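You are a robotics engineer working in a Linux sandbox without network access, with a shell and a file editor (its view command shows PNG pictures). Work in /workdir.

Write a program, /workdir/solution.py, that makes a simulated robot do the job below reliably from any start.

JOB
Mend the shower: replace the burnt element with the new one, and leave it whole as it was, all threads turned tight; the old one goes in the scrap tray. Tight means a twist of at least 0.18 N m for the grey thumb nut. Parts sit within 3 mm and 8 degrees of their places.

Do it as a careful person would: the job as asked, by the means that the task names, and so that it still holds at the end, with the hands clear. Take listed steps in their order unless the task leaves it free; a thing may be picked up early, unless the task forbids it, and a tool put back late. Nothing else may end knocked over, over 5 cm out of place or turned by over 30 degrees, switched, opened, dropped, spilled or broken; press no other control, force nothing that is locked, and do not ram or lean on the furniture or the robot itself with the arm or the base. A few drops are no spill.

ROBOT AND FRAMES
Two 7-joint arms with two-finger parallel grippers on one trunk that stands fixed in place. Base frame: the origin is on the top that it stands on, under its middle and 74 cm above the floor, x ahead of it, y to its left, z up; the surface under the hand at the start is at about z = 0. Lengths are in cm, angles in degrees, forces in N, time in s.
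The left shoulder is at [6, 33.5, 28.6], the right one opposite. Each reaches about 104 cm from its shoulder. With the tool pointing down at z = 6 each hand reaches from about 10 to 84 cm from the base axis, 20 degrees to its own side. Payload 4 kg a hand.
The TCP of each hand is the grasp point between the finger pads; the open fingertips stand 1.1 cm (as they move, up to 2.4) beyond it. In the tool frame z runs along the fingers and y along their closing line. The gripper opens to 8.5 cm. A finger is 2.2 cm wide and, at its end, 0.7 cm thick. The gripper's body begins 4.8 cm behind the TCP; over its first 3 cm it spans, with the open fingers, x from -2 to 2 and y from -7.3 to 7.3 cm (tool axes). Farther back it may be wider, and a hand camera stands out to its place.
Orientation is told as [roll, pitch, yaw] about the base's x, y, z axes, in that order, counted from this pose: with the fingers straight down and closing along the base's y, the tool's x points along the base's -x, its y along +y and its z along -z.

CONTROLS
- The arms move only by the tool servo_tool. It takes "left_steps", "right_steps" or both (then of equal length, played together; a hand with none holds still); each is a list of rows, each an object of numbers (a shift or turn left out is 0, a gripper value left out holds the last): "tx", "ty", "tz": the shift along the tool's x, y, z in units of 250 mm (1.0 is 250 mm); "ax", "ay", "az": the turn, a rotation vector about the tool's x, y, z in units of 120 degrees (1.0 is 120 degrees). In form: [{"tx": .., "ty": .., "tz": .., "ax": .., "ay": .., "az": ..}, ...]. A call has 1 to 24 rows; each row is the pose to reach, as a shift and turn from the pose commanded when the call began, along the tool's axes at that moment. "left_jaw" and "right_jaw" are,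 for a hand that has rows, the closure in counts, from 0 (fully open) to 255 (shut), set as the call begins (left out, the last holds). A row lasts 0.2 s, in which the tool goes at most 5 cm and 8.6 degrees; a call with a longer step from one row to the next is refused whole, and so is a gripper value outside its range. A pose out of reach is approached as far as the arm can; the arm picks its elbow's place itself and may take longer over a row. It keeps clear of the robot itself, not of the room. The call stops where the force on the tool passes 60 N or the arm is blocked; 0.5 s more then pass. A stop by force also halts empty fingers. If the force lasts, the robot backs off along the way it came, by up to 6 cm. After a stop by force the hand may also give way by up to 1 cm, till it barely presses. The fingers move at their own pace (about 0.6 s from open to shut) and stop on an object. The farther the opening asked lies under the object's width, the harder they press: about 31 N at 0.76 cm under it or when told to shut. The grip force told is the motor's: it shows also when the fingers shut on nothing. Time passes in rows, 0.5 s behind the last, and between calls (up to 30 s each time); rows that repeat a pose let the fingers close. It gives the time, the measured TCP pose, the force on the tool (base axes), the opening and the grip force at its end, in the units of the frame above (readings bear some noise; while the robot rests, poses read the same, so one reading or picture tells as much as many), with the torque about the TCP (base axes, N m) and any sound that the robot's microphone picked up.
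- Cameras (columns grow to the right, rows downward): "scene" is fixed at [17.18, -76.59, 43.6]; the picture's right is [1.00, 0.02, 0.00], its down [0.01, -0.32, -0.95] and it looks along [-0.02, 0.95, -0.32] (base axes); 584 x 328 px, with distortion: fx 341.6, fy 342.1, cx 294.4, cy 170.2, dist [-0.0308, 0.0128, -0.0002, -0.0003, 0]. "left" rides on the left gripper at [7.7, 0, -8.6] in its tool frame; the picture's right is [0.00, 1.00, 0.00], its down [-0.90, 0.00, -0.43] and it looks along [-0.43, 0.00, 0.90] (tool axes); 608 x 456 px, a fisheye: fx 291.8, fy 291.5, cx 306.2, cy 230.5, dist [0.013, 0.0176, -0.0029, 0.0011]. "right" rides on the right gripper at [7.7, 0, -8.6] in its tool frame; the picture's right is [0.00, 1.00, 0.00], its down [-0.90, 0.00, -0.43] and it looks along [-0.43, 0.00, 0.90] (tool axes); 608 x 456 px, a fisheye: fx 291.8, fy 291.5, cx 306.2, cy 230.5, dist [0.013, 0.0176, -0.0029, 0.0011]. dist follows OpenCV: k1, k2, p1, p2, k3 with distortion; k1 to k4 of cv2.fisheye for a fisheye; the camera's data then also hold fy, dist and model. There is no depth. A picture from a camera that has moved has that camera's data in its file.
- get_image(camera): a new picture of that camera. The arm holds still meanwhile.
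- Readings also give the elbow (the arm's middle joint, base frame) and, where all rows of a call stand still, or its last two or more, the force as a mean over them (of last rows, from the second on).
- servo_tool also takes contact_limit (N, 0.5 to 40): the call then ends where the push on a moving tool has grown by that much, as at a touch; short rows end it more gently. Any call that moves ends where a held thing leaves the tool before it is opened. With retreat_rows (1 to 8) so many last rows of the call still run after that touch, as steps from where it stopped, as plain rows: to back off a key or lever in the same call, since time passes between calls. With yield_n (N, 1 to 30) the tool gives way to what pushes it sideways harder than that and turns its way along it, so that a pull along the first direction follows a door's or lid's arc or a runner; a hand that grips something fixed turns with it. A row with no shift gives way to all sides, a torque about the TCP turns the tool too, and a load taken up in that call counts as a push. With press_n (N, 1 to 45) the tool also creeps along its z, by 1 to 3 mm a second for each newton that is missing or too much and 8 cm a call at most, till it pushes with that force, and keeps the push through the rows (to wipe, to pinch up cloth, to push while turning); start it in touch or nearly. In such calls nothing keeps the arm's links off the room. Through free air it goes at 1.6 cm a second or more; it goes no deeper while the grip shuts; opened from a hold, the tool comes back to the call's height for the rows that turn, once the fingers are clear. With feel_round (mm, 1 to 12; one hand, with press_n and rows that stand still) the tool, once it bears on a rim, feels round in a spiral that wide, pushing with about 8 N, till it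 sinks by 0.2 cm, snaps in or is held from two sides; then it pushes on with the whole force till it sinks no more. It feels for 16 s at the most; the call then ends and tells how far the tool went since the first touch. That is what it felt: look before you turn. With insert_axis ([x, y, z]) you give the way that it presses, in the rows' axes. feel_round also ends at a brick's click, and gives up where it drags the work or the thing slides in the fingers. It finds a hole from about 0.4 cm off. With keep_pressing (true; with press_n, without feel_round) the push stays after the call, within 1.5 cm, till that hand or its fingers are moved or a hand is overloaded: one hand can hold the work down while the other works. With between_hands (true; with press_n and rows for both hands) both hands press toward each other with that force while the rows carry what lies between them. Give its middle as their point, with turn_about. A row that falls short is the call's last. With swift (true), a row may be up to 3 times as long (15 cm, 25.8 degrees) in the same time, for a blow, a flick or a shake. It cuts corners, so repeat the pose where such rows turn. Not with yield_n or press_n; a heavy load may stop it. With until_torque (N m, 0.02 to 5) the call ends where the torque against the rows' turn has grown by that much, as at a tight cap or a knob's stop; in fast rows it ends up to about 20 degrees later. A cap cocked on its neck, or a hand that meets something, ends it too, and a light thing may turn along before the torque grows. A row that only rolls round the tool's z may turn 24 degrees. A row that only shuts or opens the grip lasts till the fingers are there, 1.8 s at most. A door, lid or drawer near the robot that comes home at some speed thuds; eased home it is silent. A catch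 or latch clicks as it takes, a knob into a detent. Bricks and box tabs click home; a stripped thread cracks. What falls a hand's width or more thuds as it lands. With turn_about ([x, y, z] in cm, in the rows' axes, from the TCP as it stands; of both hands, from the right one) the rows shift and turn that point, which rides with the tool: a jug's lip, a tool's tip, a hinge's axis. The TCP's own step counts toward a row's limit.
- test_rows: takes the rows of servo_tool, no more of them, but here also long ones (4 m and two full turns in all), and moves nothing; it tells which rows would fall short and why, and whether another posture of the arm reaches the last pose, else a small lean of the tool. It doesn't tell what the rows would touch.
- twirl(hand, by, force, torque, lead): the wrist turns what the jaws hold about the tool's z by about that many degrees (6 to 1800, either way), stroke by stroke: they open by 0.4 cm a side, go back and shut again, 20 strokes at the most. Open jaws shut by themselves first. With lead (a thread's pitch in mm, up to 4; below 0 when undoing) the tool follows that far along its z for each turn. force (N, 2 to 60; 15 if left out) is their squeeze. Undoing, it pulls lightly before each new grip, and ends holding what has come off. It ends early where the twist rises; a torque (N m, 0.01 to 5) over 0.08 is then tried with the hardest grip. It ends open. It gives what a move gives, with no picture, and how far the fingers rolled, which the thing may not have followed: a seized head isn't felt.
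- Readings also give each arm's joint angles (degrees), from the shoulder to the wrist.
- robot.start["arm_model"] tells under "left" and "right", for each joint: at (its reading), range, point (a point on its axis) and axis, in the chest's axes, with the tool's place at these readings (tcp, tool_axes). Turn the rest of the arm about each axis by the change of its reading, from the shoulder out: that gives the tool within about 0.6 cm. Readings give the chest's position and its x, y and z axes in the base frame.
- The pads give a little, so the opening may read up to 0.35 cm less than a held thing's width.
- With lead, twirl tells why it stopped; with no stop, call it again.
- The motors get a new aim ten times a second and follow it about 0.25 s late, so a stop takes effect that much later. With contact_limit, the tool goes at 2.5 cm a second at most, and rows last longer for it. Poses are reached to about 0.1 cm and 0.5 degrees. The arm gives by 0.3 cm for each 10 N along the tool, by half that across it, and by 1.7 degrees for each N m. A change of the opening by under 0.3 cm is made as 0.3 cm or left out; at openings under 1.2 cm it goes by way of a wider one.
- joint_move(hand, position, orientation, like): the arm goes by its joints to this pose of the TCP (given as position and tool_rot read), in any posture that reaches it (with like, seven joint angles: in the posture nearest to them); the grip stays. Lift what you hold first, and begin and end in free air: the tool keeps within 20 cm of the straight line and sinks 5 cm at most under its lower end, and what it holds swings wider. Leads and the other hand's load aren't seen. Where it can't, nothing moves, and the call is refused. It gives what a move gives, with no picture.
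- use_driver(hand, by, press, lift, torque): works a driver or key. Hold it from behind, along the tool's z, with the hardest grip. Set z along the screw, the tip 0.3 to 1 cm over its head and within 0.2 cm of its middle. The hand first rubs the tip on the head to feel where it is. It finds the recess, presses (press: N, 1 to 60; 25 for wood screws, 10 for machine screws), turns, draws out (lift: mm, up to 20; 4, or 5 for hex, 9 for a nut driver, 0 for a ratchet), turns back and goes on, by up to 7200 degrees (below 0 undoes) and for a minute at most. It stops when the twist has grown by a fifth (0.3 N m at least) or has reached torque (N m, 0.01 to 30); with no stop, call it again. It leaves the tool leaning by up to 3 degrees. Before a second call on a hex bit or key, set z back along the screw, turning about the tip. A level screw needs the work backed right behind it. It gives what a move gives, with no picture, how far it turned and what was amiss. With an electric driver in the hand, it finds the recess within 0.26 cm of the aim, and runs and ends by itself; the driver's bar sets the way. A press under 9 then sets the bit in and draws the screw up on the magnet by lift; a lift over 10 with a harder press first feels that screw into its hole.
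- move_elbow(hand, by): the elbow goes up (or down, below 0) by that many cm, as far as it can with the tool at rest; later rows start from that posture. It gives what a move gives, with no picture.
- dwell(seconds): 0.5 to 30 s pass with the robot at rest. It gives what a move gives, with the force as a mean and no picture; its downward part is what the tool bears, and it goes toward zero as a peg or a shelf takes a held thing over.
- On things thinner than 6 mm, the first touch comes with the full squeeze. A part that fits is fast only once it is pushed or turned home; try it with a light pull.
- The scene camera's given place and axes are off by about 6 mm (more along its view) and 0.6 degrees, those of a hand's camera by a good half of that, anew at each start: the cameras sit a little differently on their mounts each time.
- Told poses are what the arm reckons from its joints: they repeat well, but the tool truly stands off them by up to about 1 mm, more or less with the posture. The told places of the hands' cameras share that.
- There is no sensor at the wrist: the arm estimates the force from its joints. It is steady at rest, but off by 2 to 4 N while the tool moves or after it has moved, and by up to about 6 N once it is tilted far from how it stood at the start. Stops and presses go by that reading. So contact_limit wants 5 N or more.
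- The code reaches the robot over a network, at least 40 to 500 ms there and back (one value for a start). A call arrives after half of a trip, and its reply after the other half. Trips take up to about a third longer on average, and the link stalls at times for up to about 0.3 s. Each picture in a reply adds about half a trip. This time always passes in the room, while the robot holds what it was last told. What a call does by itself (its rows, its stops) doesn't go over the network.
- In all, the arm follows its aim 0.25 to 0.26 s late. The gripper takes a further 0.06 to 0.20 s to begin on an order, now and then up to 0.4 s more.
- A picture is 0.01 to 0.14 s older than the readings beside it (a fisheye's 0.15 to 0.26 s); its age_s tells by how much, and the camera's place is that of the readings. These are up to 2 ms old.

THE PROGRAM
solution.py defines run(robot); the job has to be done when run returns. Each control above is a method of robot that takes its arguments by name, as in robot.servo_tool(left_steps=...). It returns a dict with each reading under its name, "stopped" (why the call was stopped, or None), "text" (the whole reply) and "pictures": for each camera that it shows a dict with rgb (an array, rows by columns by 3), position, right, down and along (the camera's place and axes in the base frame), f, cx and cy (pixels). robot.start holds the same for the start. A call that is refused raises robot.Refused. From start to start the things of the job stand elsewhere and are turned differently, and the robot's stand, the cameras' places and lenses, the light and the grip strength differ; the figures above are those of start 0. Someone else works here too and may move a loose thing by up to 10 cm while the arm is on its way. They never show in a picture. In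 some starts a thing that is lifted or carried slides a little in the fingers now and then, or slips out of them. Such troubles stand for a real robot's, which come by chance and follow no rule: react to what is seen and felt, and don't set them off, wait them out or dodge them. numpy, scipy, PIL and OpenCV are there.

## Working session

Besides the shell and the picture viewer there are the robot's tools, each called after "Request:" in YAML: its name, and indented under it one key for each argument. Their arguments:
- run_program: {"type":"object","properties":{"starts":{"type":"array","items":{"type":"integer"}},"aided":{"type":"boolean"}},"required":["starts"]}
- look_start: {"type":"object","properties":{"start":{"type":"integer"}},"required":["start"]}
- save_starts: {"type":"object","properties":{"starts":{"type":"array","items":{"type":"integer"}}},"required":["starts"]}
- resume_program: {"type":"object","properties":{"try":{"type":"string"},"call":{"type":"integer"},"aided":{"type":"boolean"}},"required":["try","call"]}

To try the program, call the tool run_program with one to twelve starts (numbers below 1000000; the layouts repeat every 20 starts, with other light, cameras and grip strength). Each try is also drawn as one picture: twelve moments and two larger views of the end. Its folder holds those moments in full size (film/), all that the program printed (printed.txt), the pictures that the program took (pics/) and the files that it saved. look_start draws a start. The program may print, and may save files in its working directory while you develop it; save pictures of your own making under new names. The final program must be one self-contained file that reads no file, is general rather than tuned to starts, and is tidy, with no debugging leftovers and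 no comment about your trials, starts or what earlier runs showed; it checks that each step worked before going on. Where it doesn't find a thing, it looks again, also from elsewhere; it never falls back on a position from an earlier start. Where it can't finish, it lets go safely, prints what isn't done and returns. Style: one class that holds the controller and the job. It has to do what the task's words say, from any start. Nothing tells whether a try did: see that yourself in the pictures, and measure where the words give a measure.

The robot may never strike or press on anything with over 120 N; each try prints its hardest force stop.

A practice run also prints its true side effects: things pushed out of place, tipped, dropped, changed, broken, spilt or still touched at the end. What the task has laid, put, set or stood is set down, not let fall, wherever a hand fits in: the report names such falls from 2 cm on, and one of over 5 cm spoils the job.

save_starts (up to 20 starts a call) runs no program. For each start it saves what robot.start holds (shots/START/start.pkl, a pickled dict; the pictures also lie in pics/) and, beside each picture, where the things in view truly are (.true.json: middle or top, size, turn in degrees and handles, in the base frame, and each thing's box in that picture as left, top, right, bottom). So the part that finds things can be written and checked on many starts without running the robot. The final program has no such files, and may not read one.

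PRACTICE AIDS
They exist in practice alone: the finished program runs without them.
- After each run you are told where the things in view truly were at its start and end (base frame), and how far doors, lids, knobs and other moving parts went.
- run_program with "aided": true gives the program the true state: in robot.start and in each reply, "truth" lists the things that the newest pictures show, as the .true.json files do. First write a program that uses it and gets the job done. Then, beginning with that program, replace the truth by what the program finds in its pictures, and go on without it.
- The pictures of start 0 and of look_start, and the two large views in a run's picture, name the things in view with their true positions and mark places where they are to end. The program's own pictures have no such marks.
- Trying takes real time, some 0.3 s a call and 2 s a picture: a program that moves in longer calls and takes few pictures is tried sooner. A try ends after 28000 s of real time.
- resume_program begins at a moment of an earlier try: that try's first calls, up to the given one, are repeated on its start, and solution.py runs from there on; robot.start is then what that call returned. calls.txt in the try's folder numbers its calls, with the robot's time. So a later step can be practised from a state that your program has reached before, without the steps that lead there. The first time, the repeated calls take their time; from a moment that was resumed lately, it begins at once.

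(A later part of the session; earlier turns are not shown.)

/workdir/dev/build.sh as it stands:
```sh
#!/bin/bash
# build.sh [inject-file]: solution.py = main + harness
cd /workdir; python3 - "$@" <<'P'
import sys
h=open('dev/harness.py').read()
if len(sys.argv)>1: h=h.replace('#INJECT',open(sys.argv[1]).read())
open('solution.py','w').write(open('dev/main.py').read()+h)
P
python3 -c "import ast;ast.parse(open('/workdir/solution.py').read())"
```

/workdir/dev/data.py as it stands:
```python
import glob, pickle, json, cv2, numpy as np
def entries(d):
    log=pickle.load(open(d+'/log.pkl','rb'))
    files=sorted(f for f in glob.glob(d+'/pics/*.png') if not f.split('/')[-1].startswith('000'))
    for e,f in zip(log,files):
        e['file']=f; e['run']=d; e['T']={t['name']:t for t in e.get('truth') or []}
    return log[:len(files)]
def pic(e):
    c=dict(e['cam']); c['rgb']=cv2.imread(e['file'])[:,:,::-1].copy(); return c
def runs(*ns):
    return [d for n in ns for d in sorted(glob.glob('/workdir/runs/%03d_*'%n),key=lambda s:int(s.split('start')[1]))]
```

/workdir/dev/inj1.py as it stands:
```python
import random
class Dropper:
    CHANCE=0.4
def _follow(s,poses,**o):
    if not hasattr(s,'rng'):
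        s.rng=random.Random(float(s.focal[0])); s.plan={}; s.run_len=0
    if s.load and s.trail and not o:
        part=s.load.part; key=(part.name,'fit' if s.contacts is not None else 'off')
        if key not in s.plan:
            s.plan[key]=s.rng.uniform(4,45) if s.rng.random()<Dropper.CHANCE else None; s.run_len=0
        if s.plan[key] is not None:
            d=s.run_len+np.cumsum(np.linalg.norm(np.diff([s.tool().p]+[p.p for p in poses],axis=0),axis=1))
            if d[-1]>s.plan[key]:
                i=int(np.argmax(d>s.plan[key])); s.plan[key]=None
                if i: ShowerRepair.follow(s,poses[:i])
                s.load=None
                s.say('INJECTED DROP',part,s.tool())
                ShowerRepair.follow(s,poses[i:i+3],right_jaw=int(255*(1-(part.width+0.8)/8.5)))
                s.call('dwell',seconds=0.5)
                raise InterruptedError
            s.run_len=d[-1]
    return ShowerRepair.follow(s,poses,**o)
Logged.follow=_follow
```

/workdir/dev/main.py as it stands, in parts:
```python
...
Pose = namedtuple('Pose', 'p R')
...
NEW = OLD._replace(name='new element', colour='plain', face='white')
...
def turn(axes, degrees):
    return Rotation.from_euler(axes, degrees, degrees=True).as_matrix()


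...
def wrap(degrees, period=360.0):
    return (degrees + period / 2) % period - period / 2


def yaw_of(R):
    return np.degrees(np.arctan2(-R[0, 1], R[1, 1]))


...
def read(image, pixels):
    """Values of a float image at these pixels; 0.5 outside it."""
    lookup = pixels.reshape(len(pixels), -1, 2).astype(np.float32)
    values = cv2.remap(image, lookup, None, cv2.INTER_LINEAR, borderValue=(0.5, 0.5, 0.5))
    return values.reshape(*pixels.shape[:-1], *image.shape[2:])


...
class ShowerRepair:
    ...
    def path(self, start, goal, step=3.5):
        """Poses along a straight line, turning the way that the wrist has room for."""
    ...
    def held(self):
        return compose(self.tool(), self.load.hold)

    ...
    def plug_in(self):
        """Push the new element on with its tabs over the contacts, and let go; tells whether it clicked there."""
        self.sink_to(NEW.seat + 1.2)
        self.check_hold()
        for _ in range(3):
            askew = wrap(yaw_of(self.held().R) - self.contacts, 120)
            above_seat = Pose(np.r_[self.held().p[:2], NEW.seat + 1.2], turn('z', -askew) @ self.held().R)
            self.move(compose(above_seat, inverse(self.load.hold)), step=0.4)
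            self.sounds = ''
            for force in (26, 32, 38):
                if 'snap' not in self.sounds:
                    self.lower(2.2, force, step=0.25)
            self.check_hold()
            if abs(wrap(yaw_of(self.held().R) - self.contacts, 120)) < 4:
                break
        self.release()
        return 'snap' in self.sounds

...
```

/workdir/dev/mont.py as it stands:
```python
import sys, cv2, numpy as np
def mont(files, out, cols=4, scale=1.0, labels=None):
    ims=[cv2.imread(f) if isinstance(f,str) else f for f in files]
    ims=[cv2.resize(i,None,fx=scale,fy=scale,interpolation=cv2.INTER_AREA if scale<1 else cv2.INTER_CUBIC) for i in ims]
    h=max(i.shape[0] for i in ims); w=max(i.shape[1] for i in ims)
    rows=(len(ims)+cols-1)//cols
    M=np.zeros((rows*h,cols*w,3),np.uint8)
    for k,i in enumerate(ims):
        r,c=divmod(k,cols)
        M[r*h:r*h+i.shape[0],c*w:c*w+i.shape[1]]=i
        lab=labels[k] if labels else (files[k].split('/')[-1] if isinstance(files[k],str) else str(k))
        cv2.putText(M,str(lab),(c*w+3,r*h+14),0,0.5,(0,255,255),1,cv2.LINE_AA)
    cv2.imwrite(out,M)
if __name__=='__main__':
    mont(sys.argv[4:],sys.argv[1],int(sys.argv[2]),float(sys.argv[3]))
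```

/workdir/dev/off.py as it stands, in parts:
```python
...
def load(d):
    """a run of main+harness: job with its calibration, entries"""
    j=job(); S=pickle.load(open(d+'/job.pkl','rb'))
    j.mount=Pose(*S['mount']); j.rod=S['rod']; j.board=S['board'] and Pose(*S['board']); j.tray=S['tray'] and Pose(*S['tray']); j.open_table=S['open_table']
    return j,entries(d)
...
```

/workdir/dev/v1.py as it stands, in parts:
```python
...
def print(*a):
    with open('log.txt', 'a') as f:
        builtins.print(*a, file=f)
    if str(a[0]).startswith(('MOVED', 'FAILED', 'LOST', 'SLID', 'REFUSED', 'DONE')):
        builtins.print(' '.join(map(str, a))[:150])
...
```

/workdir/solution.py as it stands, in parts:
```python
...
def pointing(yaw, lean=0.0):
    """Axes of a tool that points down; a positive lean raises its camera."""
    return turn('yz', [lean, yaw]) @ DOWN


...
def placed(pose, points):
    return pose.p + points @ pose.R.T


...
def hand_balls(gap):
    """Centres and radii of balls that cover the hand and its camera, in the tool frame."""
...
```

```bash
cd /workdir; python3 - <<'E'
s=open('dev/main.py').read()
a='''            askew = wrap(yaw_of(self.held().R) - self.contacts, 120)
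            above_seat = Pose(np.r_[self.held().p[:2], NEW.seat + 1.2], turn('z', -askew) @ self.held().R)
'''
b='''            (x, y, z), axes = self.held()
            above_seat = Pose(np.array([x, y, max(z, NEW.seat + 1.2)]), turn('z', wrap(self.contacts - yaw_of(axes), 120)) @ axes)
'''
assert a in s
open('dev/main.py','w').write(s.replace(a,b))
E
dev/build.sh dev/inj1.py
```

```text
(no output)
```

Request:
run_program:
  starts: [54,55,56,57,58,59,60,61,62,63,64,65]
  aided: true

```text
start 54: the program ran to its end; ended at 387 s after 130 calls; force stops 0; side effects: none; picture: runs/019_start54/film.png
truly, at the start (base frame, cm): shower rose middle [26.5, -5.0, 12.4], turned -90.0 degrees; new element middle [30.7, 10.9, 2.2], turned -15.0 degrees; grey thumb nut middle [26.5, -5.0, 16.5], turned -90.0 degrees; scrap top [25.1, -31.3, 0.4], turned -126.0 degrees; leaflet middle [59.2, -4.8, 13.3], turned -93.0 degrees; scrap tray middle [25.1, -31.3, 1.5], turned -126.0 degrees
truly, at the end (base frame, cm): shower rose middle [25.8, -1.8, 12.7], turned -57.0 degrees; new element middle [30.7, 10.9, 2.2], turned -15.0 degrees; grey thumb nut middle [18.1, 14.6, 1.0], turned -151.0 degrees; scrap top [25.1, -31.3, 0.4], turned -126.0 degrees; leaflet middle [59.2, -4.8, 13.3], turned -93.0 degrees
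Stopped, as the rose is nowhere to be seen. Not done: take off the rose; take off the chamber; put the burnt element in the scrap tray; find the contacts; fit the new element; fit the chamber; fit the sealing ring; fit the rose; fit the thumb nut.

start 55: the program ran to its end; ended at 764 s after 348 calls; force stops 0; side effects: none; picture: runs/019_start55/film.png
truly, at the start (base frame, cm): shower rose middle [21.5, 0.0, 12.4], turned -90.0 degrees; new element middle [24.1, 17.2, 2.2], turned -165.0 degrees; grey thumb nut middle [21.5, 0.0, 16.5], turned -90.0 degrees; scrap top [19.7, -19.7, 0.4], turned -66.0 degrees; leaflet middle [48.6, -1.1, 13.3], turned -75.0 degrees; scrap tray middle [19.7, -19.7, 1.5], turned -66.0 degrees
truly, at the end (base frame, cm): blue heating chamber middle [21.5, 0.0, 10.5], turned -90.0 degrees; red sealing ring middle [21.5, 0.0, 13.3], turned -90.0 degrees; shower rose middle [34.5, -15.2, 3.2], turned -8.0 degrees; new element middle [24.1, 17.2, 2.2], turned -165.0 degrees; grey thumb nut middle [39.0, -36.6, 1.0], turned -75.0 degrees; scrap top [19.7, -19.7, 0.4], turned -66.0 degrees; leaflet middle [48.7, -1.0, 13.3], turned -75.0 degrees; scrap tray middle [19.7, -19.7, 1.5], turned -66.0 degrees
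Stopped, as the rose cannot be taken up. Not done: take off the rose; take off the chamber; put the burnt element in the scrap tray; find the contacts; fit the new element; fit the chamber; fit the sealing ring; fit the rose; fit the thumb nut.

start 56: the program ran to its end; ended at 680 s after 344 calls; force stops 0; side effects: none; picture: runs/019_start56/film.png
truly, at the start (base frame, cm): shower rose middle [21.5, 5.0, 12.4], turned -90.0 degrees; new element middle [31.9, 15.9, 2.2], turned 131.0 degrees; grey thumb nut middle [21.5, 5.0, 16.5], turned -90.0 degrees; scrap top [11.4, -17.8, 0.4], turned -98.0 degrees; leaflet middle [59.4, 3.7, 13.3], turned -87.0 degrees
truly, at the end (base frame, cm): blue heating chamber middle [21.5, 5.0, 10.5], turned -90.0 degrees; red sealing ring middle [21.5, 5.0, 13.3], turned -90.0 degrees; shower rose middle [29.1, -6.5, 4.1], turned -103.0 degrees; new element middle [31.9, 15.9, 2.2], turned 131.0 degrees; grey thumb nut middle [36.1, -10.9, 1.0], turned -45.0 degrees; scrap top [11.4, -17.8, 0.4], turned -98.0 degrees; scrap tray middle [11.4, -17.8, 1.5], turned -98.0 degrees; leaflet middle [59.4, 3.7, 13.3], turned -87.0 degrees
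Stopped, as the rose cannot be taken up. Not done: take off the rose; take off the chamber; put the burnt element in the scrap tray; find the contacts; fit the new element; fit the chamber; fit the sealing ring; fit the rose; fit the thumb nut.

start 57: the program ran to its end; ended at 427 s after 143 calls; force stops 0; side effects: none; picture: runs/019_start57/film.png
truly, at the start (base frame, cm): shower rose middle [26.5, 10.0, 12.4], turned -90.0 degrees; new element middle [30.9, 31.9, 2.2], turned 89.0 degrees; grey thumb nut middle [26.5, 10.0, 16.5], turned -90.0 degrees; scrap top [24.6, -10.7, 0.4], turned -62.0 degrees; leaflet middle [47.3, 6.7, 13.3], turned -86.0 degrees
truly, at the end (base frame, cm): shower rose middle [25.6, 8.6, 13.8], turned -89.0 degrees; new element middle [30.9, 31.9, 2.2], turned 89.0 degrees; grey thumb nut middle [9.0, 16.1, 1.0], turned 61.0 degrees; scrap top [24.6, -10.7, 0.4], turned -62.0 degrees; scrap tray middle [24.6, -10.7, 1.5], turned -62.0 degrees; leaflet middle [47.3, 6.7, 13.3], turned -86.0 degrees
Stopped, as the rose is nowhere to be seen. Not done: take off the rose; take off the chamber; put the burnt element in the scrap tray; find the contacts; fit the new element; fit the chamber; fit the sealing ring; fit the rose; fit the thumb nut.

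start 58: the program ran to its end; ended at 384 s after 89 calls; force stops 0; side effects: none; picture: runs/019_start58/film.png
truly, at the start (base frame, cm): shower rose middle [21.5, 10.0, 12.4], turned -90.0 degrees; new element middle [12.3, 24.1, 2.2], turned 127.0 degrees; grey thumb nut middle [21.5, 10.0, 16.5], turned -90.0 degrees; scrap top [28.4, -14.7, 0.4], turned -91.0 degrees; leaflet middle [49.5, 0.4, 13.3], turned -98.0 degrees
truly, at the end (base frame, cm): shower rose middle [21.5, 10.0, 12.4], turned -90.0 degrees; new element middle [12.3, 24.1, 2.2], turned 127.0 degrees; grey thumb nut middle [15.1, 34.5, 1.0], turned 120.0 degrees; scrap top [28.4, -14.7, 0.4], turned -91.0 degrees; leaflet middle [49.5, 0.4, 13.3], turned -98.0 degrees
Stopped, as the arm does not reach a pose that it needs. Not done: take off the thumb nut; take off the rose; take off the chamber; put the burnt element in the scrap tray; find the contacts; fit the new element; fit the chamber; fit the sealing ring; fit the rose; fit the thumb nut.
The hand is not clear, as the arm does not reach a pose that it needs.

start 59: the program ran to its end; ended at 880 s after 351 calls; force stops 0; side effects: none; picture: runs/019_start59/film.png
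truly, at the start (base frame, cm): shower rose middle [26.5, 0.0, 12.4], turned -90.0 degrees; new element middle [22.9, 21.9, 2.2], turned -142.0 degrees; grey thumb nut middle [26.5, 0.0, 16.5], turned -90.0 degrees; scrap top [23.2, -25.6, 0.4], turned -53.0 degrees; leaflet middle [57.9, 9.3, 13.3], turned -90.0 degrees; scrap tray middle [23.2, -25.6, 1.5], turned -53.0 degrees
truly, at the end (base frame, cm): shower rose middle [26.5, 0.0, 12.4], turned -92.0 degrees; new element middle [26.5, 0.0, 10.0], turned 148.0 degrees; grey thumb nut middle [26.5, 0.0, 16.5], turned 90.0 degrees; burnt element middle [22.5, -25.9, 2.6], turned -105.0 degrees; scrap top [23.2, -25.6, 0.4], turned -53.0 degrees; leaflet middle [57.9, 9.3, 13.3], turned -90.0 degrees; scrap tray middle [23.2, -25.6, 1.5], turned -53.0 degrees
The shower is mended.

start 60: the program ran to its end; ended at 475 s after 163 calls; force stops 0; side effects: none; picture: runs/019_start60/film.png
truly, at the start (base frame, cm): shower rose middle [21.5, 10.0, 12.4], turned -90.0 degrees; new element middle [19.8, 27.4, 2.2], turned 166.0 degrees; grey thumb nut middle [21.5, 10.0, 16.5], turned -90.0 degrees; scrap top [16.6, -15.6, 0.4], turned -66.0 degrees; leaflet middle [50.2, 6.9, 13.3], turned -74.0 degrees
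truly, at the end (base frame, cm): blue heating chamber middle [21.5, 10.0, 10.5], turned -90.0 degrees; red sealing ring middle [21.4, 10.0, 13.3], turned -90.0 degrees; shower rose middle [27.1, -10.2, 3.4], turned -168.0 degrees; new element middle [19.8, 27.4, 2.2], turned 166.0 degrees; grey thumb nut middle [30.8, -9.2, 1.0], turned -5.0 degrees; scrap top [16.4, -15.7, 0.4], turned -67.0 degrees; scrap tray middle [16.4, -15.7, 1.5], turned -67.0 degrees
Stopped, as the rose is nowhere to be seen. Not done: take off the rose; take off the chamber; put the burnt element in the scrap tray; find the contacts; fit the new element; fit the chamber; fit the sealing ring; fit the rose; fit the thumb nut.

start 61: the program ran to its end; ended at 445 s after 140 calls; force stops 0; side effects: none; picture: runs/019_start61/film.png
truly, at the start (base frame, cm): shower rose middle [21.5, 5.0, 12.4], turned -90.0 degrees; new element middle [25.1, 20.2, 2.2], turned -37.0 degrees; grey thumb nut middle [21.5, 5.0, 16.5], turned -90.0 degrees; scrap top [10.9, -13.5, 0.4], turned -81.0 degrees; leaflet middle [53.2, 16.6, 13.3], turned -72.0 degrees; scrap tray middle [10.9, -13.5, 1.5], turned -81.0 degrees
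truly, at the end (base frame, cm): blue heating chamber middle [21.5, 5.0, 10.5], turned -91.0 degrees; red sealing ring middle [21.4, 5.1, 13.3], turned -91.0 degrees; shower rose middle [33.5, -10.7, 3.2], turned 104.0 degrees; new element middle [25.1, 20.2, 2.2], turned -37.0 degrees; grey thumb nut middle [42.3, -12.6, 1.0], turned 3.0 degrees; scrap top [10.9, -13.5, 0.4], turned -81.0 degrees; scrap tray middle [10.9, -13.5, 1.5], turned -81.0 degrees; leaflet middle [53.2, 16.6, 13.3], turned -72.0 degrees
Stopped, as the rose is nowhere to be seen. Not done: take off the rose; take off the chamber; put the burnt element in the scrap tray; find the contacts; fit the new element; fit the chamber; fit the sealing ring; fit the rose; fit the thumb nut.

start 62: the program ran to its end; ended at 940 s after 343 calls; force stops 0; side effects: none; picture: runs/019_start62/film.png
truly, at the start (base frame, cm): shower rose middle [21.5, 5.0, 12.4], turned -90.0 degrees; new element middle [23.4, 24.6, 2.2], turned 102.0 degrees; grey thumb nut middle [21.5, 5.0, 16.5], turned -90.0 degrees; scrap top [25.2, -13.7, 0.4], turned -99.0 degrees; leaflet middle [44.4, 10.7, 13.3], turned -90.0 degrees
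truly, at the end (base frame, cm): shower rose middle [21.5, 5.0, 12.4], turned -92.0 degrees; new element middle [21.5, 5.0, 10.0], turned 149.0 degrees; grey thumb nut middle [21.5, 5.0, 16.5], turned 65.0 degrees; burnt element middle [25.3, -13.9, 2.6], turned -174.0 degrees; scrap top [25.2, -13.7, 0.4], turned -99.0 degrees; leaflet middle [44.4, 10.7, 13.3], turned -90.0 degrees; scrap tray middle [25.2, -13.7, 1.5], turned -99.0 degrees
The shower is mended.

start 63: the program ran to its end; ended at 465 s after 139 calls; force stops 0; side effects: none; picture: runs/019_start63/film.png
truly, at the start (base frame, cm): shower rose middle [21.5, 0.0, 12.4], turned -90.0 degrees; new element middle [25.8, 15.0, 2.2], turned -30.0 degrees; grey thumb nut middle [21.5, 0.0, 16.5], turned -90.0 degrees; scrap top [19.1, -22.3, 0.4], turned -73.0 degrees; leaflet middle [46.8, -0.9, 13.3], turned -81.0 degrees
truly, at the end (base frame, cm): blue heating chamber middle [21.5, 0.0, 10.5], turned -90.0 degrees; shower rose middle [22.6, -3.1, 12.7], turned -104.0 degrees; new element middle [25.8, 15.0, 2.2], turned -30.0 degrees; grey thumb nut middle [24.0, 28.0, 1.0], turned 0.0 degrees; scrap top [19.1, -22.3, 0.4], turned -73.0 degrees
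Stopped, as the rose is nowhere to be seen. Not done: take off the rose; take off the chamber; put the burnt element in the scrap tray; find the contacts; fit the new element; fit the chamber; fit the sealing ring; fit the rose; fit the thumb nut.

start 64: the program ran to its end; ended at 1026 s after 373 calls; force stops 0; side effects: none; picture: runs/019_start64/film.png
truly, at the start (base frame, cm): shower rose middle [21.5, 0.0, 12.4], turned -90.0 degrees; new element middle [15.5, 24.9, 2.2], turned -33.0 degrees; grey thumb nut middle [21.5, 0.0, 16.5], turned -90.0 degrees; scrap top [10.5, -16.7, 0.4], turned -119.0 degrees; leaflet middle [50.1, -6.2, 13.3], turned -73.0 degrees
truly, at the end (base frame, cm): shower rose middle [21.5, 0.0, 12.4], turned -146.0 degrees; new element middle [21.5, 0.0, 10.0], turned 29.0 degrees; grey thumb nut middle [21.5, 0.0, 16.5], turned 64.0 degrees; burnt element middle [10.2, -18.4, 2.6], turned -80.0 degrees; scrap top [10.5, -16.7, 0.4], turned -119.0 degrees; leaflet middle [50.1, -6.2, 13.3], turned -73.0 degrees; scrap tray middle [10.5, -16.7, 1.5], turned -119.0 degrees
The shower is mended.

start 65: the program ran to its end; ended at 471 s after 150 calls; force stops 0; side effects: none; picture: runs/019_start65/film.png
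truly, at the start (base frame, cm): shower rose middle [26.5, 0.0, 12.4], turned -90.0 degrees; new element middle [25.9, 17.7, 2.2], turned -24.0 degrees; grey thumb nut middle [26.5, 0.0, 16.5], turned -90.0 degrees; scrap top [30.1, -22.6, 0.4], turned -95.0 degrees; leaflet middle [57.9, -2.6, 13.3], turned -71.0 degrees; scrap tray middle [30.1, -22.6, 1.5], turned -95.0 degrees
truly, at the end (base frame, cm): blue heating chamber middle [26.5, 0.0, 10.5], turned -88.0 degrees; shower rose middle [26.4, -3.3, 12.7], turned -113.0 degrees; new element middle [25.9, 17.7, 2.2], turned -24.0 degrees; grey thumb nut middle [43.6, -34.9, 1.0], turned -46.0 degrees; scrap top [30.1, -22.6, 0.4], turned -95.0 degrees; scrap tray middle [30.1, -22.6, 1.5], turned -95.0 degrees; leaflet middle [57.9, -2.6, 13.3], turned -71.0 degrees
Stopped, as the rose is nowhere to be seen. Not done: take off the rose; take off the chamber; put the burnt element in the scrap tray; find the contacts; fit the new element; fit the chamber; fit the sealing ring; fit the rose; fit the thumb nut.
```

```bash
cd /workdir; cat > dev/ev.sh <<'E'
for d in "$@"; do echo "== $d"; grep -e INJECT -e "left the tool" -e "pick => False" -e "RAISED Run" -e "recover =>" -e "seek =>" -e "move_elbow" -e "short" -e "set_down => False" -e "fit => False" -e Traceback $d/log.txt | cut -c1-170 | sed -e 's/   */ /g' | awk '{k=$4$5; if(++c[k]<=7) print}'; done
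E
bash dev/ev.sh runs/019_start5[4-8] runs/019_start6[0135] | cut -c1-150 | grep -v "RAISED" | head -120; python3 - <<'E'
import sys; sys.path.insert(0,'/workdir/dev')
from off import *
ims=[];lab=[]
for n in (54,55,56,57,60,61,63,65):
    E=entries('runs/019_start%d'%n); k=[e for e in E if 'recover rose' in e['tag'] and 'look_round' in e['tag']]
    for e in k[:2]: ims.append(cv2.imread(e['file'])[:380,60:550]); t=e['T'].get('shower rose',{}); lab.append('%d %s tilt %s'%(n,t.get('centre'),t.get('tilt')))
mont(ims,'pics/m2.png',4,0.95,lab)
E
```

```text
== runs/019_start54
 77 15 307.6 INJECTED DROP rose P([26.72 -0.05 26.25] yaw -123 up -1.00)
== runs/019_start55
 86 15 357.4 INJECTED DROP rose P([22.83 -4.97 26.28] yaw -125 up -1.00)
 108 21 391.7 seek => None P([ 34.44 -15.5 0. ] yaw -0 up 1.00)err [-0.06 -0.3 0. ] true yaw -8.0 tilt 180
 108 21 391.7 recover => None 
 115 22 400.8 pick => False 
 129 25 424.5 seek => None P([ 34.51 -15.55 0. ] yaw -0 up 1.00)err [ 0.01 -0.35 0. ] true yaw -8.0 tilt 180
 136 26 433.5 pick => False 
 150 29 457.2 seek => None P([ 34.54 -15.6 0. ] yaw -0 up 1.00)err [ 0.04 -0.4 0. ] true yaw -8.0 tilt 180
 157 30 466.2 pick => False 
 171 33 490.0 seek => None P([ 34.54 -15.62 0. ] yaw -0 up 1.00)err [ 0.04 -0.42 0. ] true yaw -8.0 tilt 180
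 178 34 499.0 pick => False 
 192 37 522.9 seek => None P([ 34.58 -15.51 0. ] yaw -0 up 1.00)err [ 0.08 -0.31 0. ] true yaw -8.0 tilt 180
 199 38 531.9 pick => False 
 213 41 555.6 seek => None P([ 34.55 -15.5 0. ] yaw -0 up 1.00)err [ 0.05 -0.3 0. ] true yaw -8.0 tilt 180
 220 42 564.6 pick => False 
 234 45 588.5 seek => None P([ 34.54 -15.59 0. ] yaw -0 up 1.00)err [ 0.04 -0.39 0. ] true yaw -8.0 tilt 180
 241 46 597.5 pick => False 
== runs/019_start56
 90 15 346.4 INJECTED DROP rose P([25.5 -2.18 26.3 ] yaw -124 up -1.00)
 111 21 376.8 seek => None P([29.02 -6.88 0. ] yaw -0 up 1.00)err [-0.08 -0.38 -1. ] true yaw -104.0 tilt 9
 111 21 376.8 recover => None 
 122 23 389.6 pick => False 
 131 26 402.8 seek => None P([29.01 -6.81 0. ] yaw -0 up 1.00)err [-0.09 -0.31 -1. ] true yaw -104.0 tilt 9
 142 28 415.8 pick => False 
 151 31 429.0 seek => None P([29.03 -6.76 0. ] yaw -0 up 1.00)err [-0.07 -0.26 -1. ] true yaw -104.0 tilt 9
 162 33 441.9 pick => False 
 171 36 455.0 seek => None P([28.99 -6.79 0. ] yaw -0 up 1.00)err [-0.11 -0.29 -1. ] true yaw -103.0 tilt 9
 182 38 467.9 pick => False 
 191 41 481.1 seek => None P([29.01 -6.77 0. ] yaw -0 up 1.00)err [-0.09 -0.27 -1. ] true yaw -103.0 tilt 9
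 202 43 494.0 pick => False 
 211 46 507.1 seek => None P([29. -6.77 0. ] yaw -0 up 1.00)err [-0.1 -0.27 -1. ] true yaw -103.0 tilt 9
 222 48 520.2 pick => False 
 231 51 533.4 seek => None P([28.99 -6.79 0. ] yaw -0 up 1.00)err [-0.11 -0.29 -1. ] true yaw -103.0 tilt 9
 242 53 546.3 pick => False 
== runs/019_start57
 85 15 343.7 INJECTED DROP rose P([26.52 9.99 31.25] yaw -115 up -1.00)
== runs/019_start58
 65 12 349.0 ! servo_tool {} -> stopped in row 17 (right hand): the held thing left the tool; the commanded pose is now the measured one thud (23.92,2
 79 15 372.3 ! move_elbow {'hand': 'right', 'by': 25} -> None None (19.03,28.92,14.98) gap 5.15 F (0.60,-0.40,0.10) J7 26.60 
 81 15 374.8 ! move_elbow {'hand': 'right', 'by': 25} -> None None (19.04,28.92,14.95) gap 5.15 F (0.10,-1.40,-0.80) J7 31.50 
 86 15 380.5 ! move_elbow {'hand': 'right', 'by': 25} -> None None (19.03,28.92,14.95) gap 7.07 F (-0.40,-1.50,-0.70) J7 31.50 
 88 15 382.8 ! move_elbow {'hand': 'right', 'by': 25} -> None None (19.03,28.92,14.95) gap 7.07 F (-0.10,-1.40,-0.70) J7 31.50 
== runs/019_start60
 85 15 354.2 INJECTED DROP rose P([23.67 5.32 26.31] yaw -117 up -1.00)
 107 21 386.7 seek => None P([ 28.39 -11.03 0. ] yaw -0 up 1.00)err [ 1.29 -0.83 -0.2 ] true yaw -168.0 tilt 172
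 107 21 386.7 recover => None 
 113 22 394.6 pick => False 
== runs/019_start61
 87 15 360.6 INJECTED DROP rose P([25.81 -1.81 26.36] yaw -124 up -1.00)
== runs/019_start63
 84 15 364.5 INJECTED DROP rose P([23.21 -4.68 26.18] yaw -123 up -1.00)
== runs/019_start65
 87 15 360.2 INJECTED DROP rose P([27.4 -5.12 26.31] yaw -131 up -1.00)
```

View /workdir/pics/m2.png

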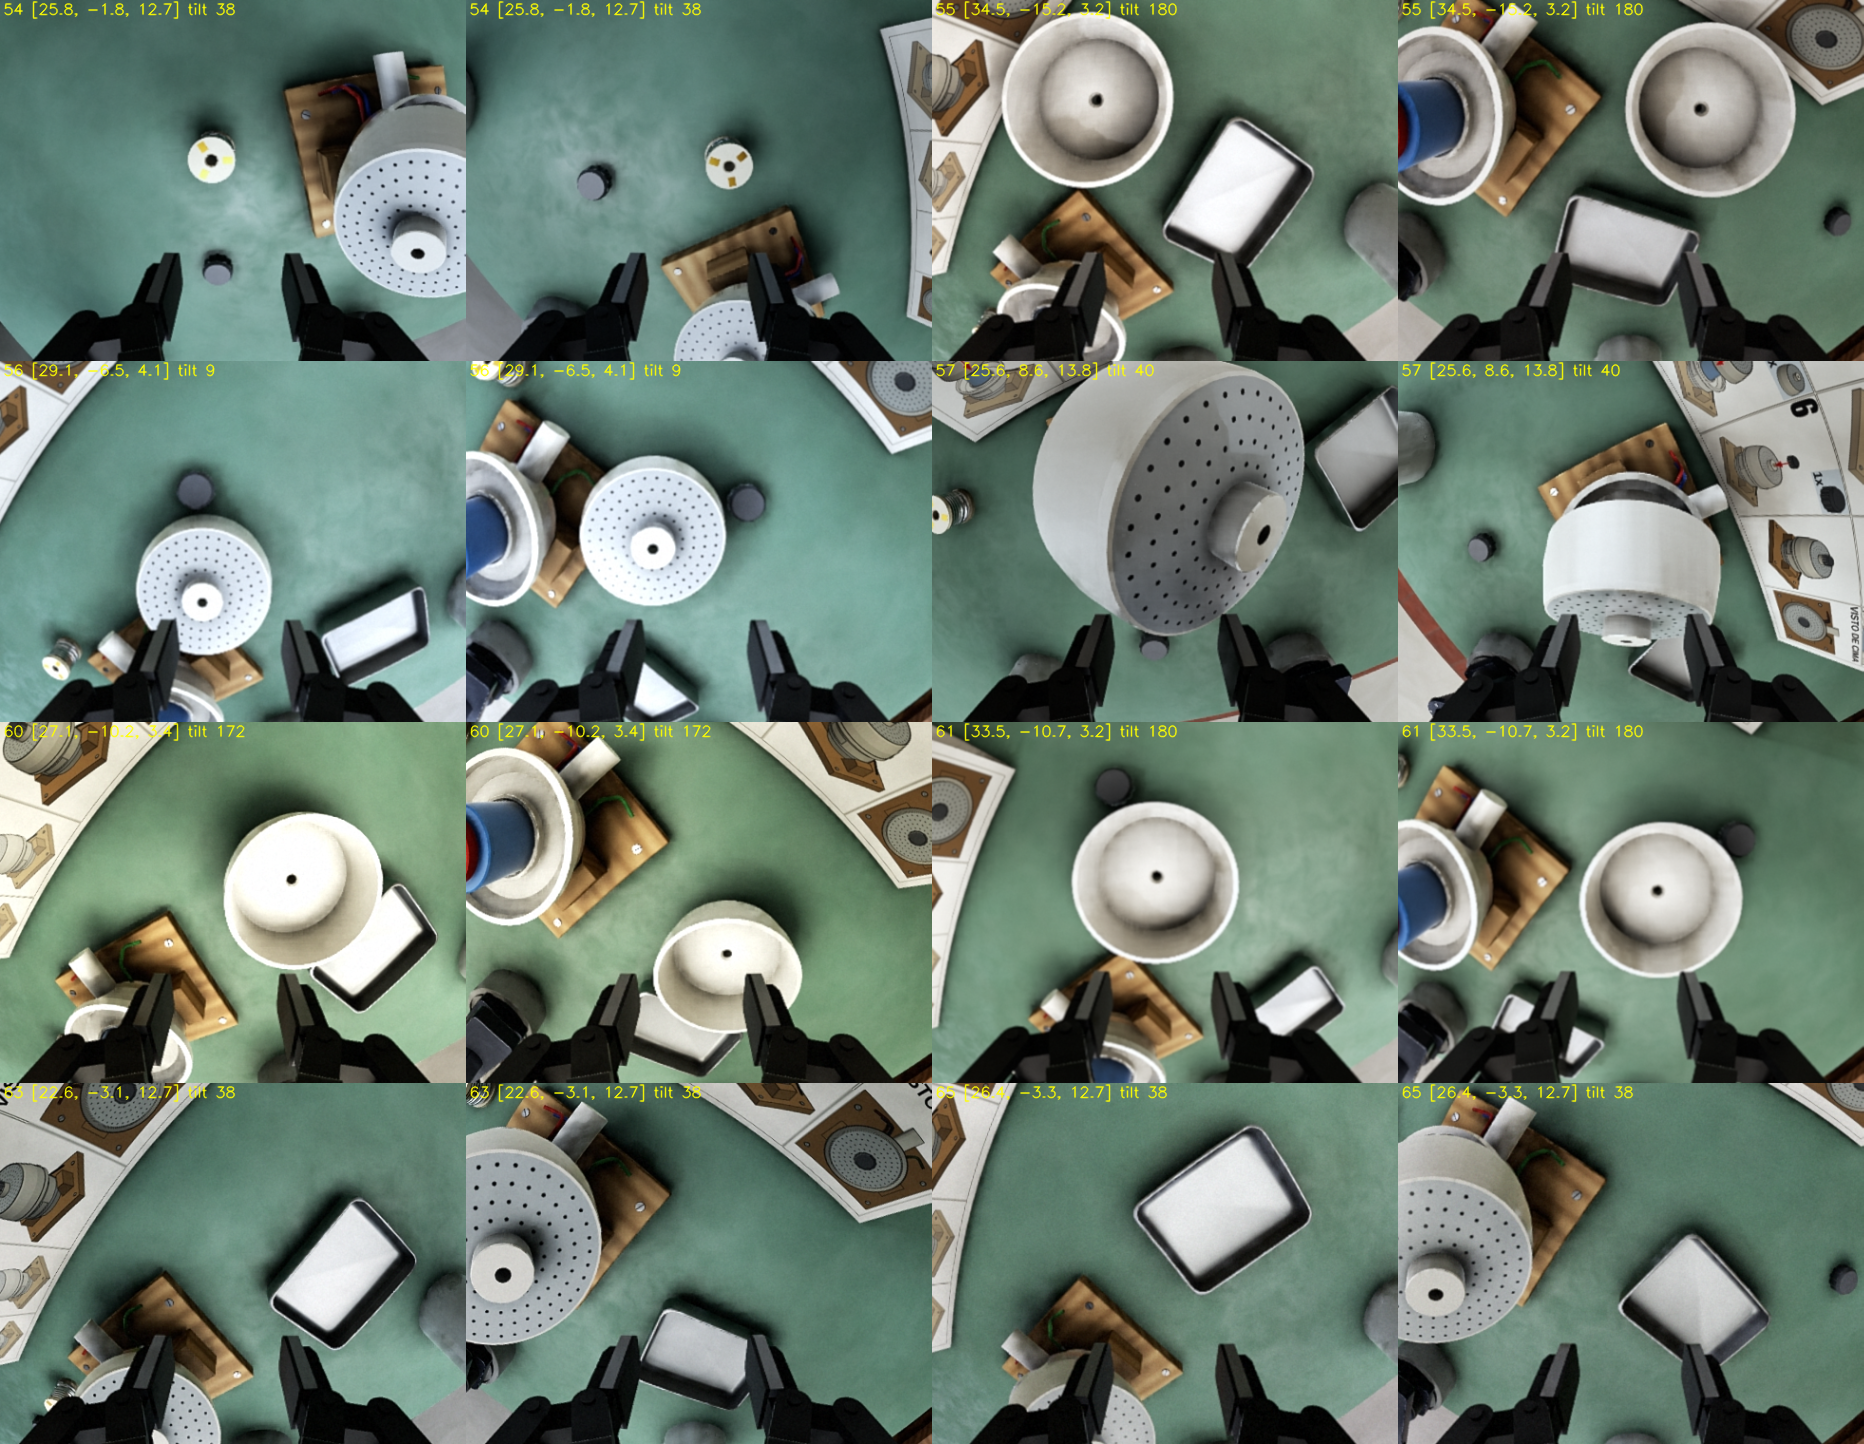

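```bash
cd /workdir; grep -l "left the tool" runs/*/log.txt runs/*/printed.txt 2>/dev/null | while read f; do echo "== $f"; grep -B3 -m2 "left the tool" $f | cut -c1-260; done 2>/dev/null | head -70; sed -n '/recover thumb/,$p' runs/019_start58/log.txt | cut -c1-250 | head -30
```

```text
== runs/016_start16/log.txt
  477.3 gripped [31.87, 15.89, 4.86] [-0.5, 0.2, -119.9] F [1.7, -1.5, 1.5] gap 3.71 J [51, 51, -20, 82, 20, 51, -16]    ([32.0, 15.9, 2.2], 0, 131.0)
      in hand: centre [0.06 0.13 2.66] change [-0.  0.  0.] tilt 0
         hold 480.1 new element [ 1.33 -4.93 10.93] tilt 88 lean 0.5 yaw -174 gap 0.0 z 12.89
  480.1    ! servo_tool [31.85, 15.9, 12.89] [-0.4, 0.3, -119.9] F [1.8, -1.2, 1.1] gap 0.0 J [50, 44, -22, 78, 17, 61, -14]  stopped in row 4 (right hand): the held thing left the tool; the commanded pose is now the measured one  ([28.2, 19.6, 2.0], 88, 66.0)
  480.1 stopped [31.85, 15.9, 12.89] [-0.4, 0.3, -119.9] F [1.8, -1.2, 1.1] gap 0.0 J [50, 44, -22, 78, 17, 61, -14]  stopped in row 4 (right hand): the held thing left the tool; the commanded pose is now the measured one  ([28.2, 19.5, 1.9], 90, 42.0)
== runs/016_start8/log.txt
         hold 646.9 grey thumb nut [-0.09  0.04  1.66] tilt 0 lean 0.2 yaw 105 gap 3.28 z 22.66
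         hold 649.1 grey thumb nut [ 3.13  1.01 20.91] tilt 136 lean 0.2 yaw -90 gap 0.0 z 22.61
SLID 649.1 grey thumb nut [ 3.22  0.97 19.25] tilt 136 z 22.61
  649.1    ! servo_tool [22.71, 15.23, 22.61] [0.2, 0.0, -62.0] F [0.1, -0.5, 0.5] gap 0.0 J [49, 36, -39, 79, 23, 72, 29] thud stopped in row 7 (right hand): the held thing left the tool; the commanded pose is now the measured one  ([22.2, 18.5, 1.7], 136, -1
  649.1 stopped [22.71, 15.23, 22.61] [0.2, 0.0, -62.0] F [0.1, -0.5, 0.5] gap 0.0 J [49, 36, -39, 79, 23, 72, 29] thud stopped in row 7 (right hand): the held thing left the tool; the commanded pose is now the measured one  ([22.2, 16.0, 1.0], 180, -157.0)
== runs/019_start58/log.txt
  64  12  343.9   parking_spot => [24. 28.] 
  64  12  343.9   set_down ((0,[24. 28.])) (0.00) 1.80
  64  12  343.9    choose 0.00 P([24.   28.04  2.46] yaw -105 up -1.00) room 5.4 J7 1
  65  12  349.0      ! servo_tool {} -> stopped in row 17 (right hand): the held thing left the tool; the commanded pose is now the measured one thud (23.92,28.05,20.30) gap 0.09 F (0.50,-1.20,0.20) J7 -4.80 
== runs/015_start16/printed.txt
  338.4 closed [21.48, 4.97, 16.74] [0.0, 0.0, -112.2] F [1.6, -0.9, 1.9] gap 3.16 J [55, 24, -17, 105, 9, 52, -9]    ([21.5, 5.0, 12.4], 0, -90.0)
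  338.4 gripped on rod [21.48, 4.97, 16.74] [0.0, 0.0, -112.2] F [1.6, -0.9, 1.9] gap 3.16 J [55, 24, -17, 105, 9, 52, -9]    ([21.5, 5.0, 12.4], 0, -90.0)
      in hand: centre [0.04 0.01 4.34] change [0.   0.   0.05] tilt 0
  342.8    ! servo_tool [21.47, 4.92, 25.76] [0.0, 0.1, -112.3] F [0.4, -1.3, 1.5] gap 0.0 J [54, 18, -19, 96, 6, 67, -6]  stopped in row 6 (right hand): the held thing left the tool; the commanded pose is now the measured one  ([21.5, 5.0, 12.4], 0, -100.0)
  342.8 stopped [21.47, 4.92, 25.76] [0.0, 0.1, -112.3] F [0.4, -1.3, 1.5] gap 0.0 J [54, 18, -19, 96, 6, 67, -6]  stopped in row 6 (right hand): the held thing left the tool; the commanded pose is now the measured one  ([21.5, 5.0, 12.4], 0, -100.0)
== runs/015_start2/printed.txt
  322.6 closed [21.46, 5.03, 16.69] [0.1, -0.1, -112.0] F [0.6, 1.8, 0.8] gap 3.15 J [40, 29, -40, 104, 23, 55, -22]    ([21.4, 5.0, 12.4], 0, -90.0)
  322.6 gripped on rod [21.46, 5.03, 16.69] [0.1, -0.1, -112.0] F [0.6, 1.8, 0.8] gap 3.15 J [40, 29, -40, 104, 23, 55, -22]    ([21.4, 5.0, 12.4], 0, -90.0)
      in hand: centre [-0.04 -0.05  4.29] change [-0.    0.   -0.05] tilt 0
  324.8    ! servo_tool [21.47, 5.01, 18.7] [0.1, -0.1, -112.1] F [2.4, 2.1, -0.9] gap 2.07 J [39, 27, -41, 103, 21, 58, -20]  stopped in row 4 (right hand): the held thing left the tool; the commanded pose is now the measured one  ([21.5, 5.0, 12.4], 0, -92.0
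  324.8 stopped [21.47, 5.01, 18.7] [0.1, -0.1, -112.1] F [2.4, 2.1, -0.9] gap 2.07 J [39, 27, -41, 103, 21, 58, -20]  stopped in row 4 (right hand): the held thing left the tool; the commanded pose is now the measured one  ([21.5, 5.0, 12.4], 0, -92.0)
== runs/015_start8/printed.txt
  359.9 closed [21.45, 4.99, 16.82] [0.3, -0.1, -112.6] F [3.1, 1.5, 1.1] gap 3.16 J [45, 27, -32, 105, 17, 54, -17]    ([21.5, 5.0, 12.4], 0, -90.0)
  359.9 gripped on rod [21.45, 4.99, 16.82] [0.3, -0.1, -112.6] F [3.1, 1.5, 1.1] gap 3.16 J [45, 27, -32, 105, 17, 54, -17]    ([21.5, 5.0, 12.4], 0, -90.0)
      in hand: centre [0.04 0.02 4.42] change [-0.    0.   -0.05] tilt 0
  364.6    ! servo_tool [21.46, 4.97, 25.88] [0.0, -0.3, -112.6] F [1.1, 0.5, 0.2] gap 0.0 J [43, 20, -34, 95, 12, 69, -12]  stopped in row 6 (right hand): the held thing left the tool; the commanded pose is now the measured one  ([21.5, 5.0, 12.4], 0, -100.0)
  364.6 stopped [21.46, 4.97, 25.88] [0.0, -0.3, -112.6] F [1.1, 0.5, 0.2] gap 0.0 J [43, 20, -34, 95, 12, 69, -12]  stopped in row 6 (right hand): the held thing left the tool; the commanded pose is now the measured one  ([21.5, 5.0, 12.4], 0, -100.0)
  65  12  349.0  recover thumb nut
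  67  12  351.9   seek thumb nut
  67  12  351.9    look_round [23.92 28.05  0.95]
  67  12  351.9     choose 0.00 P([23.92 28.05 14.95] yaw 174 up -1.00) room 6.6 J7 -80
  70  13  356.5     choose 0.00 P([23.92 28.05 14.95] yaw -106 up -1.00) room 5.3 J7 0
  73  14  361.6     choose 0.00 P([23.92 28.05 14.95] yaw -26 up -1.00) room 2.3 J7 80
  76  15  366.9    look_round => (view,view,view) 
  76  15  366.9    search grey => (0.75,P([15.   34.63  0.  ] yaw -0 up 1.00)) 
  76  15  366.9    look_round [15.   34.63  0.95]
  76  15  366.9     choose 3.00 P([10.57 30.58 14.95] yaw -138 up -1.00) room -6.3 J7 -43
  77  15  369.8       ! servo_tool {} -> None None (18.98,28.93,14.95) gap 5.15 F (0.20,0.40,0.30) J7 24.10 clock: 369.8
left_position: [17.04, 62.04, 39.52]
left_tool_rot: [0.1, 0.2, -179.7]
left_ft_force: [0.4, -0.3, 1.1]
left_wrist_torque: [0.17, -0.06, 0.0]
left_finger_gap: 8.53
left_finger_force: 0.1
l
  78  15  370.9       ! servo_tool {} -> None None (19.00,28.93,14.98) gap 5.15 F (-0.20,-0.40,0.30) J7 24.20 clock: 370.9
left_position: [17.04, 62.04, 39.52]
left_tool_rot: [0.1, 0.2, -179.7]
left_ft_force: [0.4, -0.3, 1.1]
left_wrist_torque: [0.17, -0.06, 0.01]
left_finger_gap: 8.53
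left_finger_force: 0.1

  79  15  372.3       ! move_elbow {'hand': 'right', 'by': 25} -> None None (19.03,28.92,14.98) gap 5.15 F (0.60,-0.40,0.10) J7 26.60 
  80  15  373.3       ! servo_tool {} -> None None (19.03,28.92,14.95) gap 5.15 F (0.70,-0.60,0.00) J7 26.50 clock: 373.3
left_position: [17.04, 62.04, 39.52]
left_tool_rot: [0.1, 0.2, -179.7]
```

```bash
cd /workdir; bash dev/ev.sh runs/019_start59 runs/019_start6[24]; python3 - <<'E'
import sys; sys.path.insert(0,'/workdir/dev')
from off import *
for e in entries('runs/019_start58')[-5:]: print(e['tag'],e['state']['right_position'],e['state']['right_joint angles'],e['state']['right_elbow'])
E
```

```text
== runs/019_start59
 83 15 343.6 INJECTED DROP rose P([29.27 -4.16 26.29] yaw -129 up -1.00)
 116 24 396.8 seek => None P([ 50.36 -33.03 0. ] yaw -0 up 1.00)err [-0.04 0.07 0. ] true yaw -92.0 tilt 0
 116 24 396.8 recover => None 
 205 43 515.5 seek => None P([22.81 21.93 0. ] yaw 8 up 1.00)err [-0.09 0.03 -0. ] true yaw -142.0 tilt 0
== runs/019_start62
 89 15 374.7 INJECTED DROP rose P([21.42 4.91 31.21] yaw -112 up -1.00)
 95 16 381.8 recover => None 
 189 32 531.7 seek => None P([23.35 24.59 0. ] yaw 12 up 1.00)err [-0.05 -0.01 -0. ] true yaw 102.0 tilt 0
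== runs/019_start64
 86 15 376.9 INJECTED DROP rose P([23.41 -4.8 26.32] yaw -125 up -1.00)
 128 27 453.7 seek => None P([ 14.8 -43.39 0. ] yaw -0 up 1.00)err [-0. 0.11 0. ] true yaw -140.0 tilt 0
 128 27 453.7 recover => None 
 216 45 594.6 seek => None P([ 10.07 -18.5 0.4 ] yaw 10 up 1.00)err [-0.13 -0.1 0. ] true yaw -80.0 tilt 0
 228 49 616.7 seek => None P([15.38 24.93 0. ] yaw -3 up 1.00)err [-0.12 0.03 -0. ] true yaw -33.0 tilt 0
survey [21.5, 10.25, 21.18] [54.7, 27.4, -23.0, 91.5, 11.6, 63.4, -10.7] [17.62, -17.71, 65.99]
take_off thumb nut/check_hold [21.46, 9.92, 21.52] [38.7, 33.9, -50.1, 90.8, 27.1, 68.4, 95.8] [24.5, -19.22, 63.79]
recover thumb nut/seek thumb nut/look_round [23.86, 28.05, 14.99] [73.5, 52.5, -0.1, 52.7, 0.1, 75.0, -79.9] [16.01, -1.09, 54.21]
recover thumb nut/seek thumb nut/look_round [23.9, 28.08, 14.96] [67.2, 53.6, -16.7, 52.7, 14.0, 75.3, -7.6] [19.6, -2.11, 53.69]
recover thumb nut/seek thumb nut/look_round [23.97, 28.04, 14.94] [61.4, 56.0, -32.7, 52.6, 27.2, 77.4, 66.1] [23.19, -2.8, 52.39]
```

View /workdir/runs/019_start58/film.png

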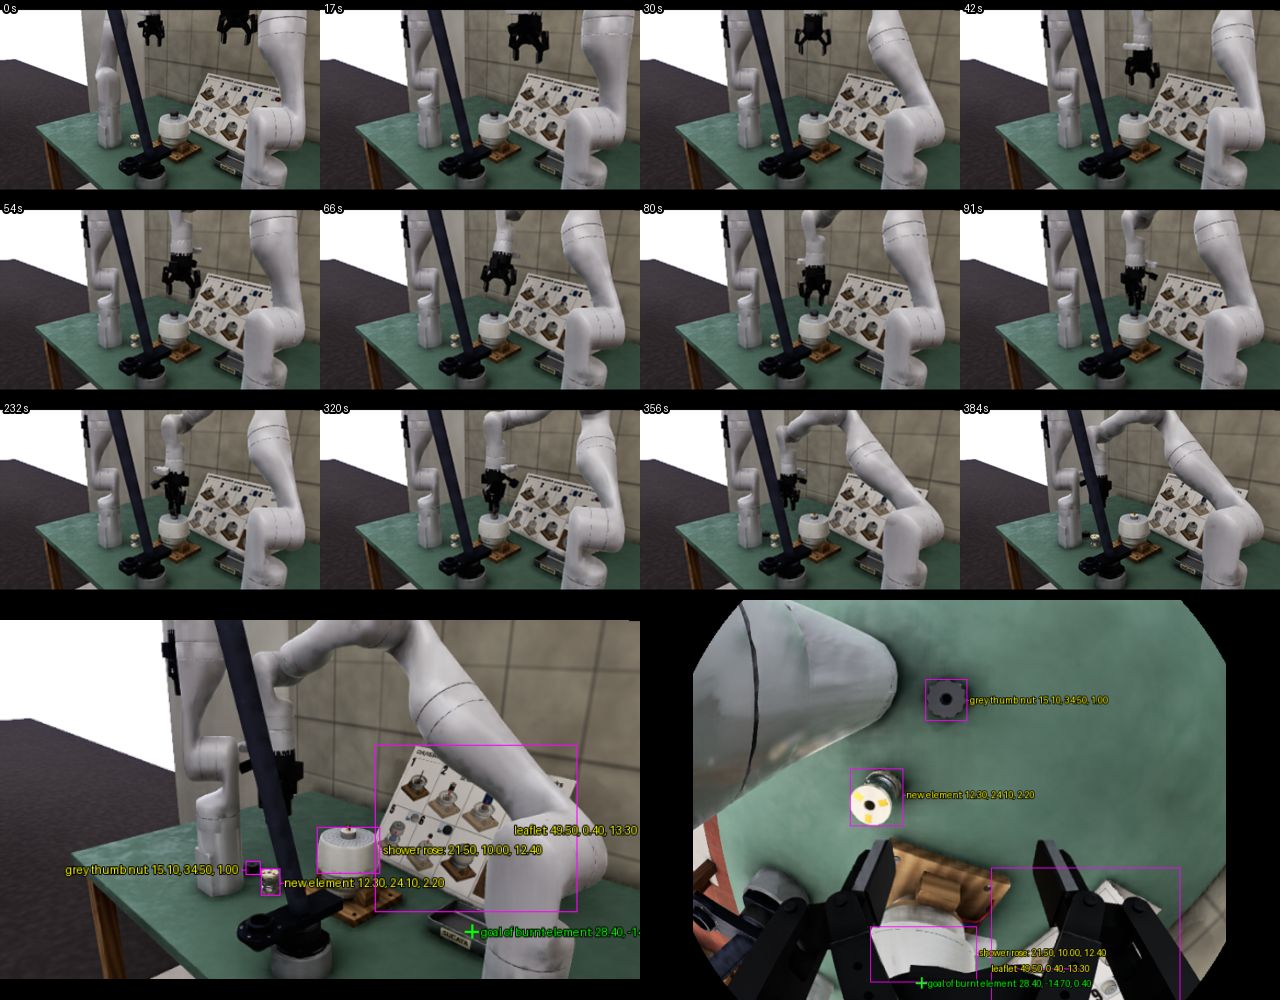

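```bash
cd /workdir; python3 - <<'E'
import sys; sys.path.insert(0,'/workdir/dev')
from off import *
j,E=load('runs/019_start58'); print(j.shoulders)
p=Pose(np.array([18.98,28.93,14.95]),pointing(-78)); c,r=hand_balls(5.15)
print(np.c_[c,r,placed(p,c),np.hypot(*(placed(p,c)[:,:2]-j.shoulders['left'][:2]).T)-r][8:])
s=pickle.load(open('shots/0/start.pkl','rb')); print(s['text'][-600:] if 'text' in s else s.keys())
E
grep -rh -o "row [0-9]* .\{0,40\}short.\{0,200\}" runs/0*/printed.txt runs/0*/log.txt | cut -c1-260 | sed -e 's/[0-9.]\+/N/g' | sort | uniq -c | sort -rn | head -8; grep -rn "test_rows" runs/*/solution.py | head -3
```

```text
{'left': array([ 6.01, 33.01, 28.59]), 'right': array([  6.01, -32.99,  28.59])}
[[  0.    -2.5   -6.6    2.1   16.53  28.41  21.55   9.39]
 [  0.     2.5   -6.6    2.1   21.43  29.45  21.55  13.72]
 [  0.     0.   -11.5    4.    18.98  28.93  26.45   9.6 ]
 [  7.9    0.    -9.8    2.6   17.34  36.66  24.75   9.3 ]
 [ -3.5    0.   -11.     2.3   19.71  25.51  25.95  13.32]
 [  0.     0.   -16.     4.6   18.98  28.93  30.95   9.  ]
 [  4.5    0.   -17.     4.    18.04  33.33  31.95   8.04]
 [  0.     0.   -23.     4.8   18.98  28.93  37.95   8.8 ]
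 [  0.     0.   -31.     6.    18.98  28.93  45.95   7.6 ]]
 0.1]
left_ft_force: [0.0, 0.0, 0.0]
left_wrist_torque: [0.0, 0.0, 0.0]
left_finger_gap: 8.52
left_finger_force: 0.0
left_joint angles: [-1.8, 6.6, 15.3, 76.5, -1.8, 97.0, -163.3]
left_elbow: [11.0, 33.7, 70.4]
right_position: [45.94, -2.05, 36.08]
right_tool_rot: [0.0, 0.0, 0.0]
right_ft_force: [0.0, 0.0, 0.0]
right_wrist_torque: [0.0, 0.0, 0.0]
right_finger_gap: 8.52
right_finger_force: 0.0
right_joint angles: [35.7, 27.1, -3.5, 61.1, 1.6, 91.8, 141.2]
right_elbow: [21.89, -22.31, 66.0]
chest position: [0.01, 0.01, 28.59]
chest axes: [[1.0, -0.0002, 0.0], [0.0002, 1.0, 0.0], [0.0, 0.0, 1.0]]
runs/010_start0/solution.py:73:    return s.r.test_rows(**{h+'_steps': [s.row_to(h, p, R) for p, R in poses]})
runs/011_start0/solution.py:73:    return s.r.test_rows(**{h+'_steps': [s.row_to(h, p, R) for p, R in poses]})
runs/012_start0/solution.py:73:    return s.r.test_rows(**{h+'_steps': [s.row_to(h, p, R) for p, R in poses]})
```

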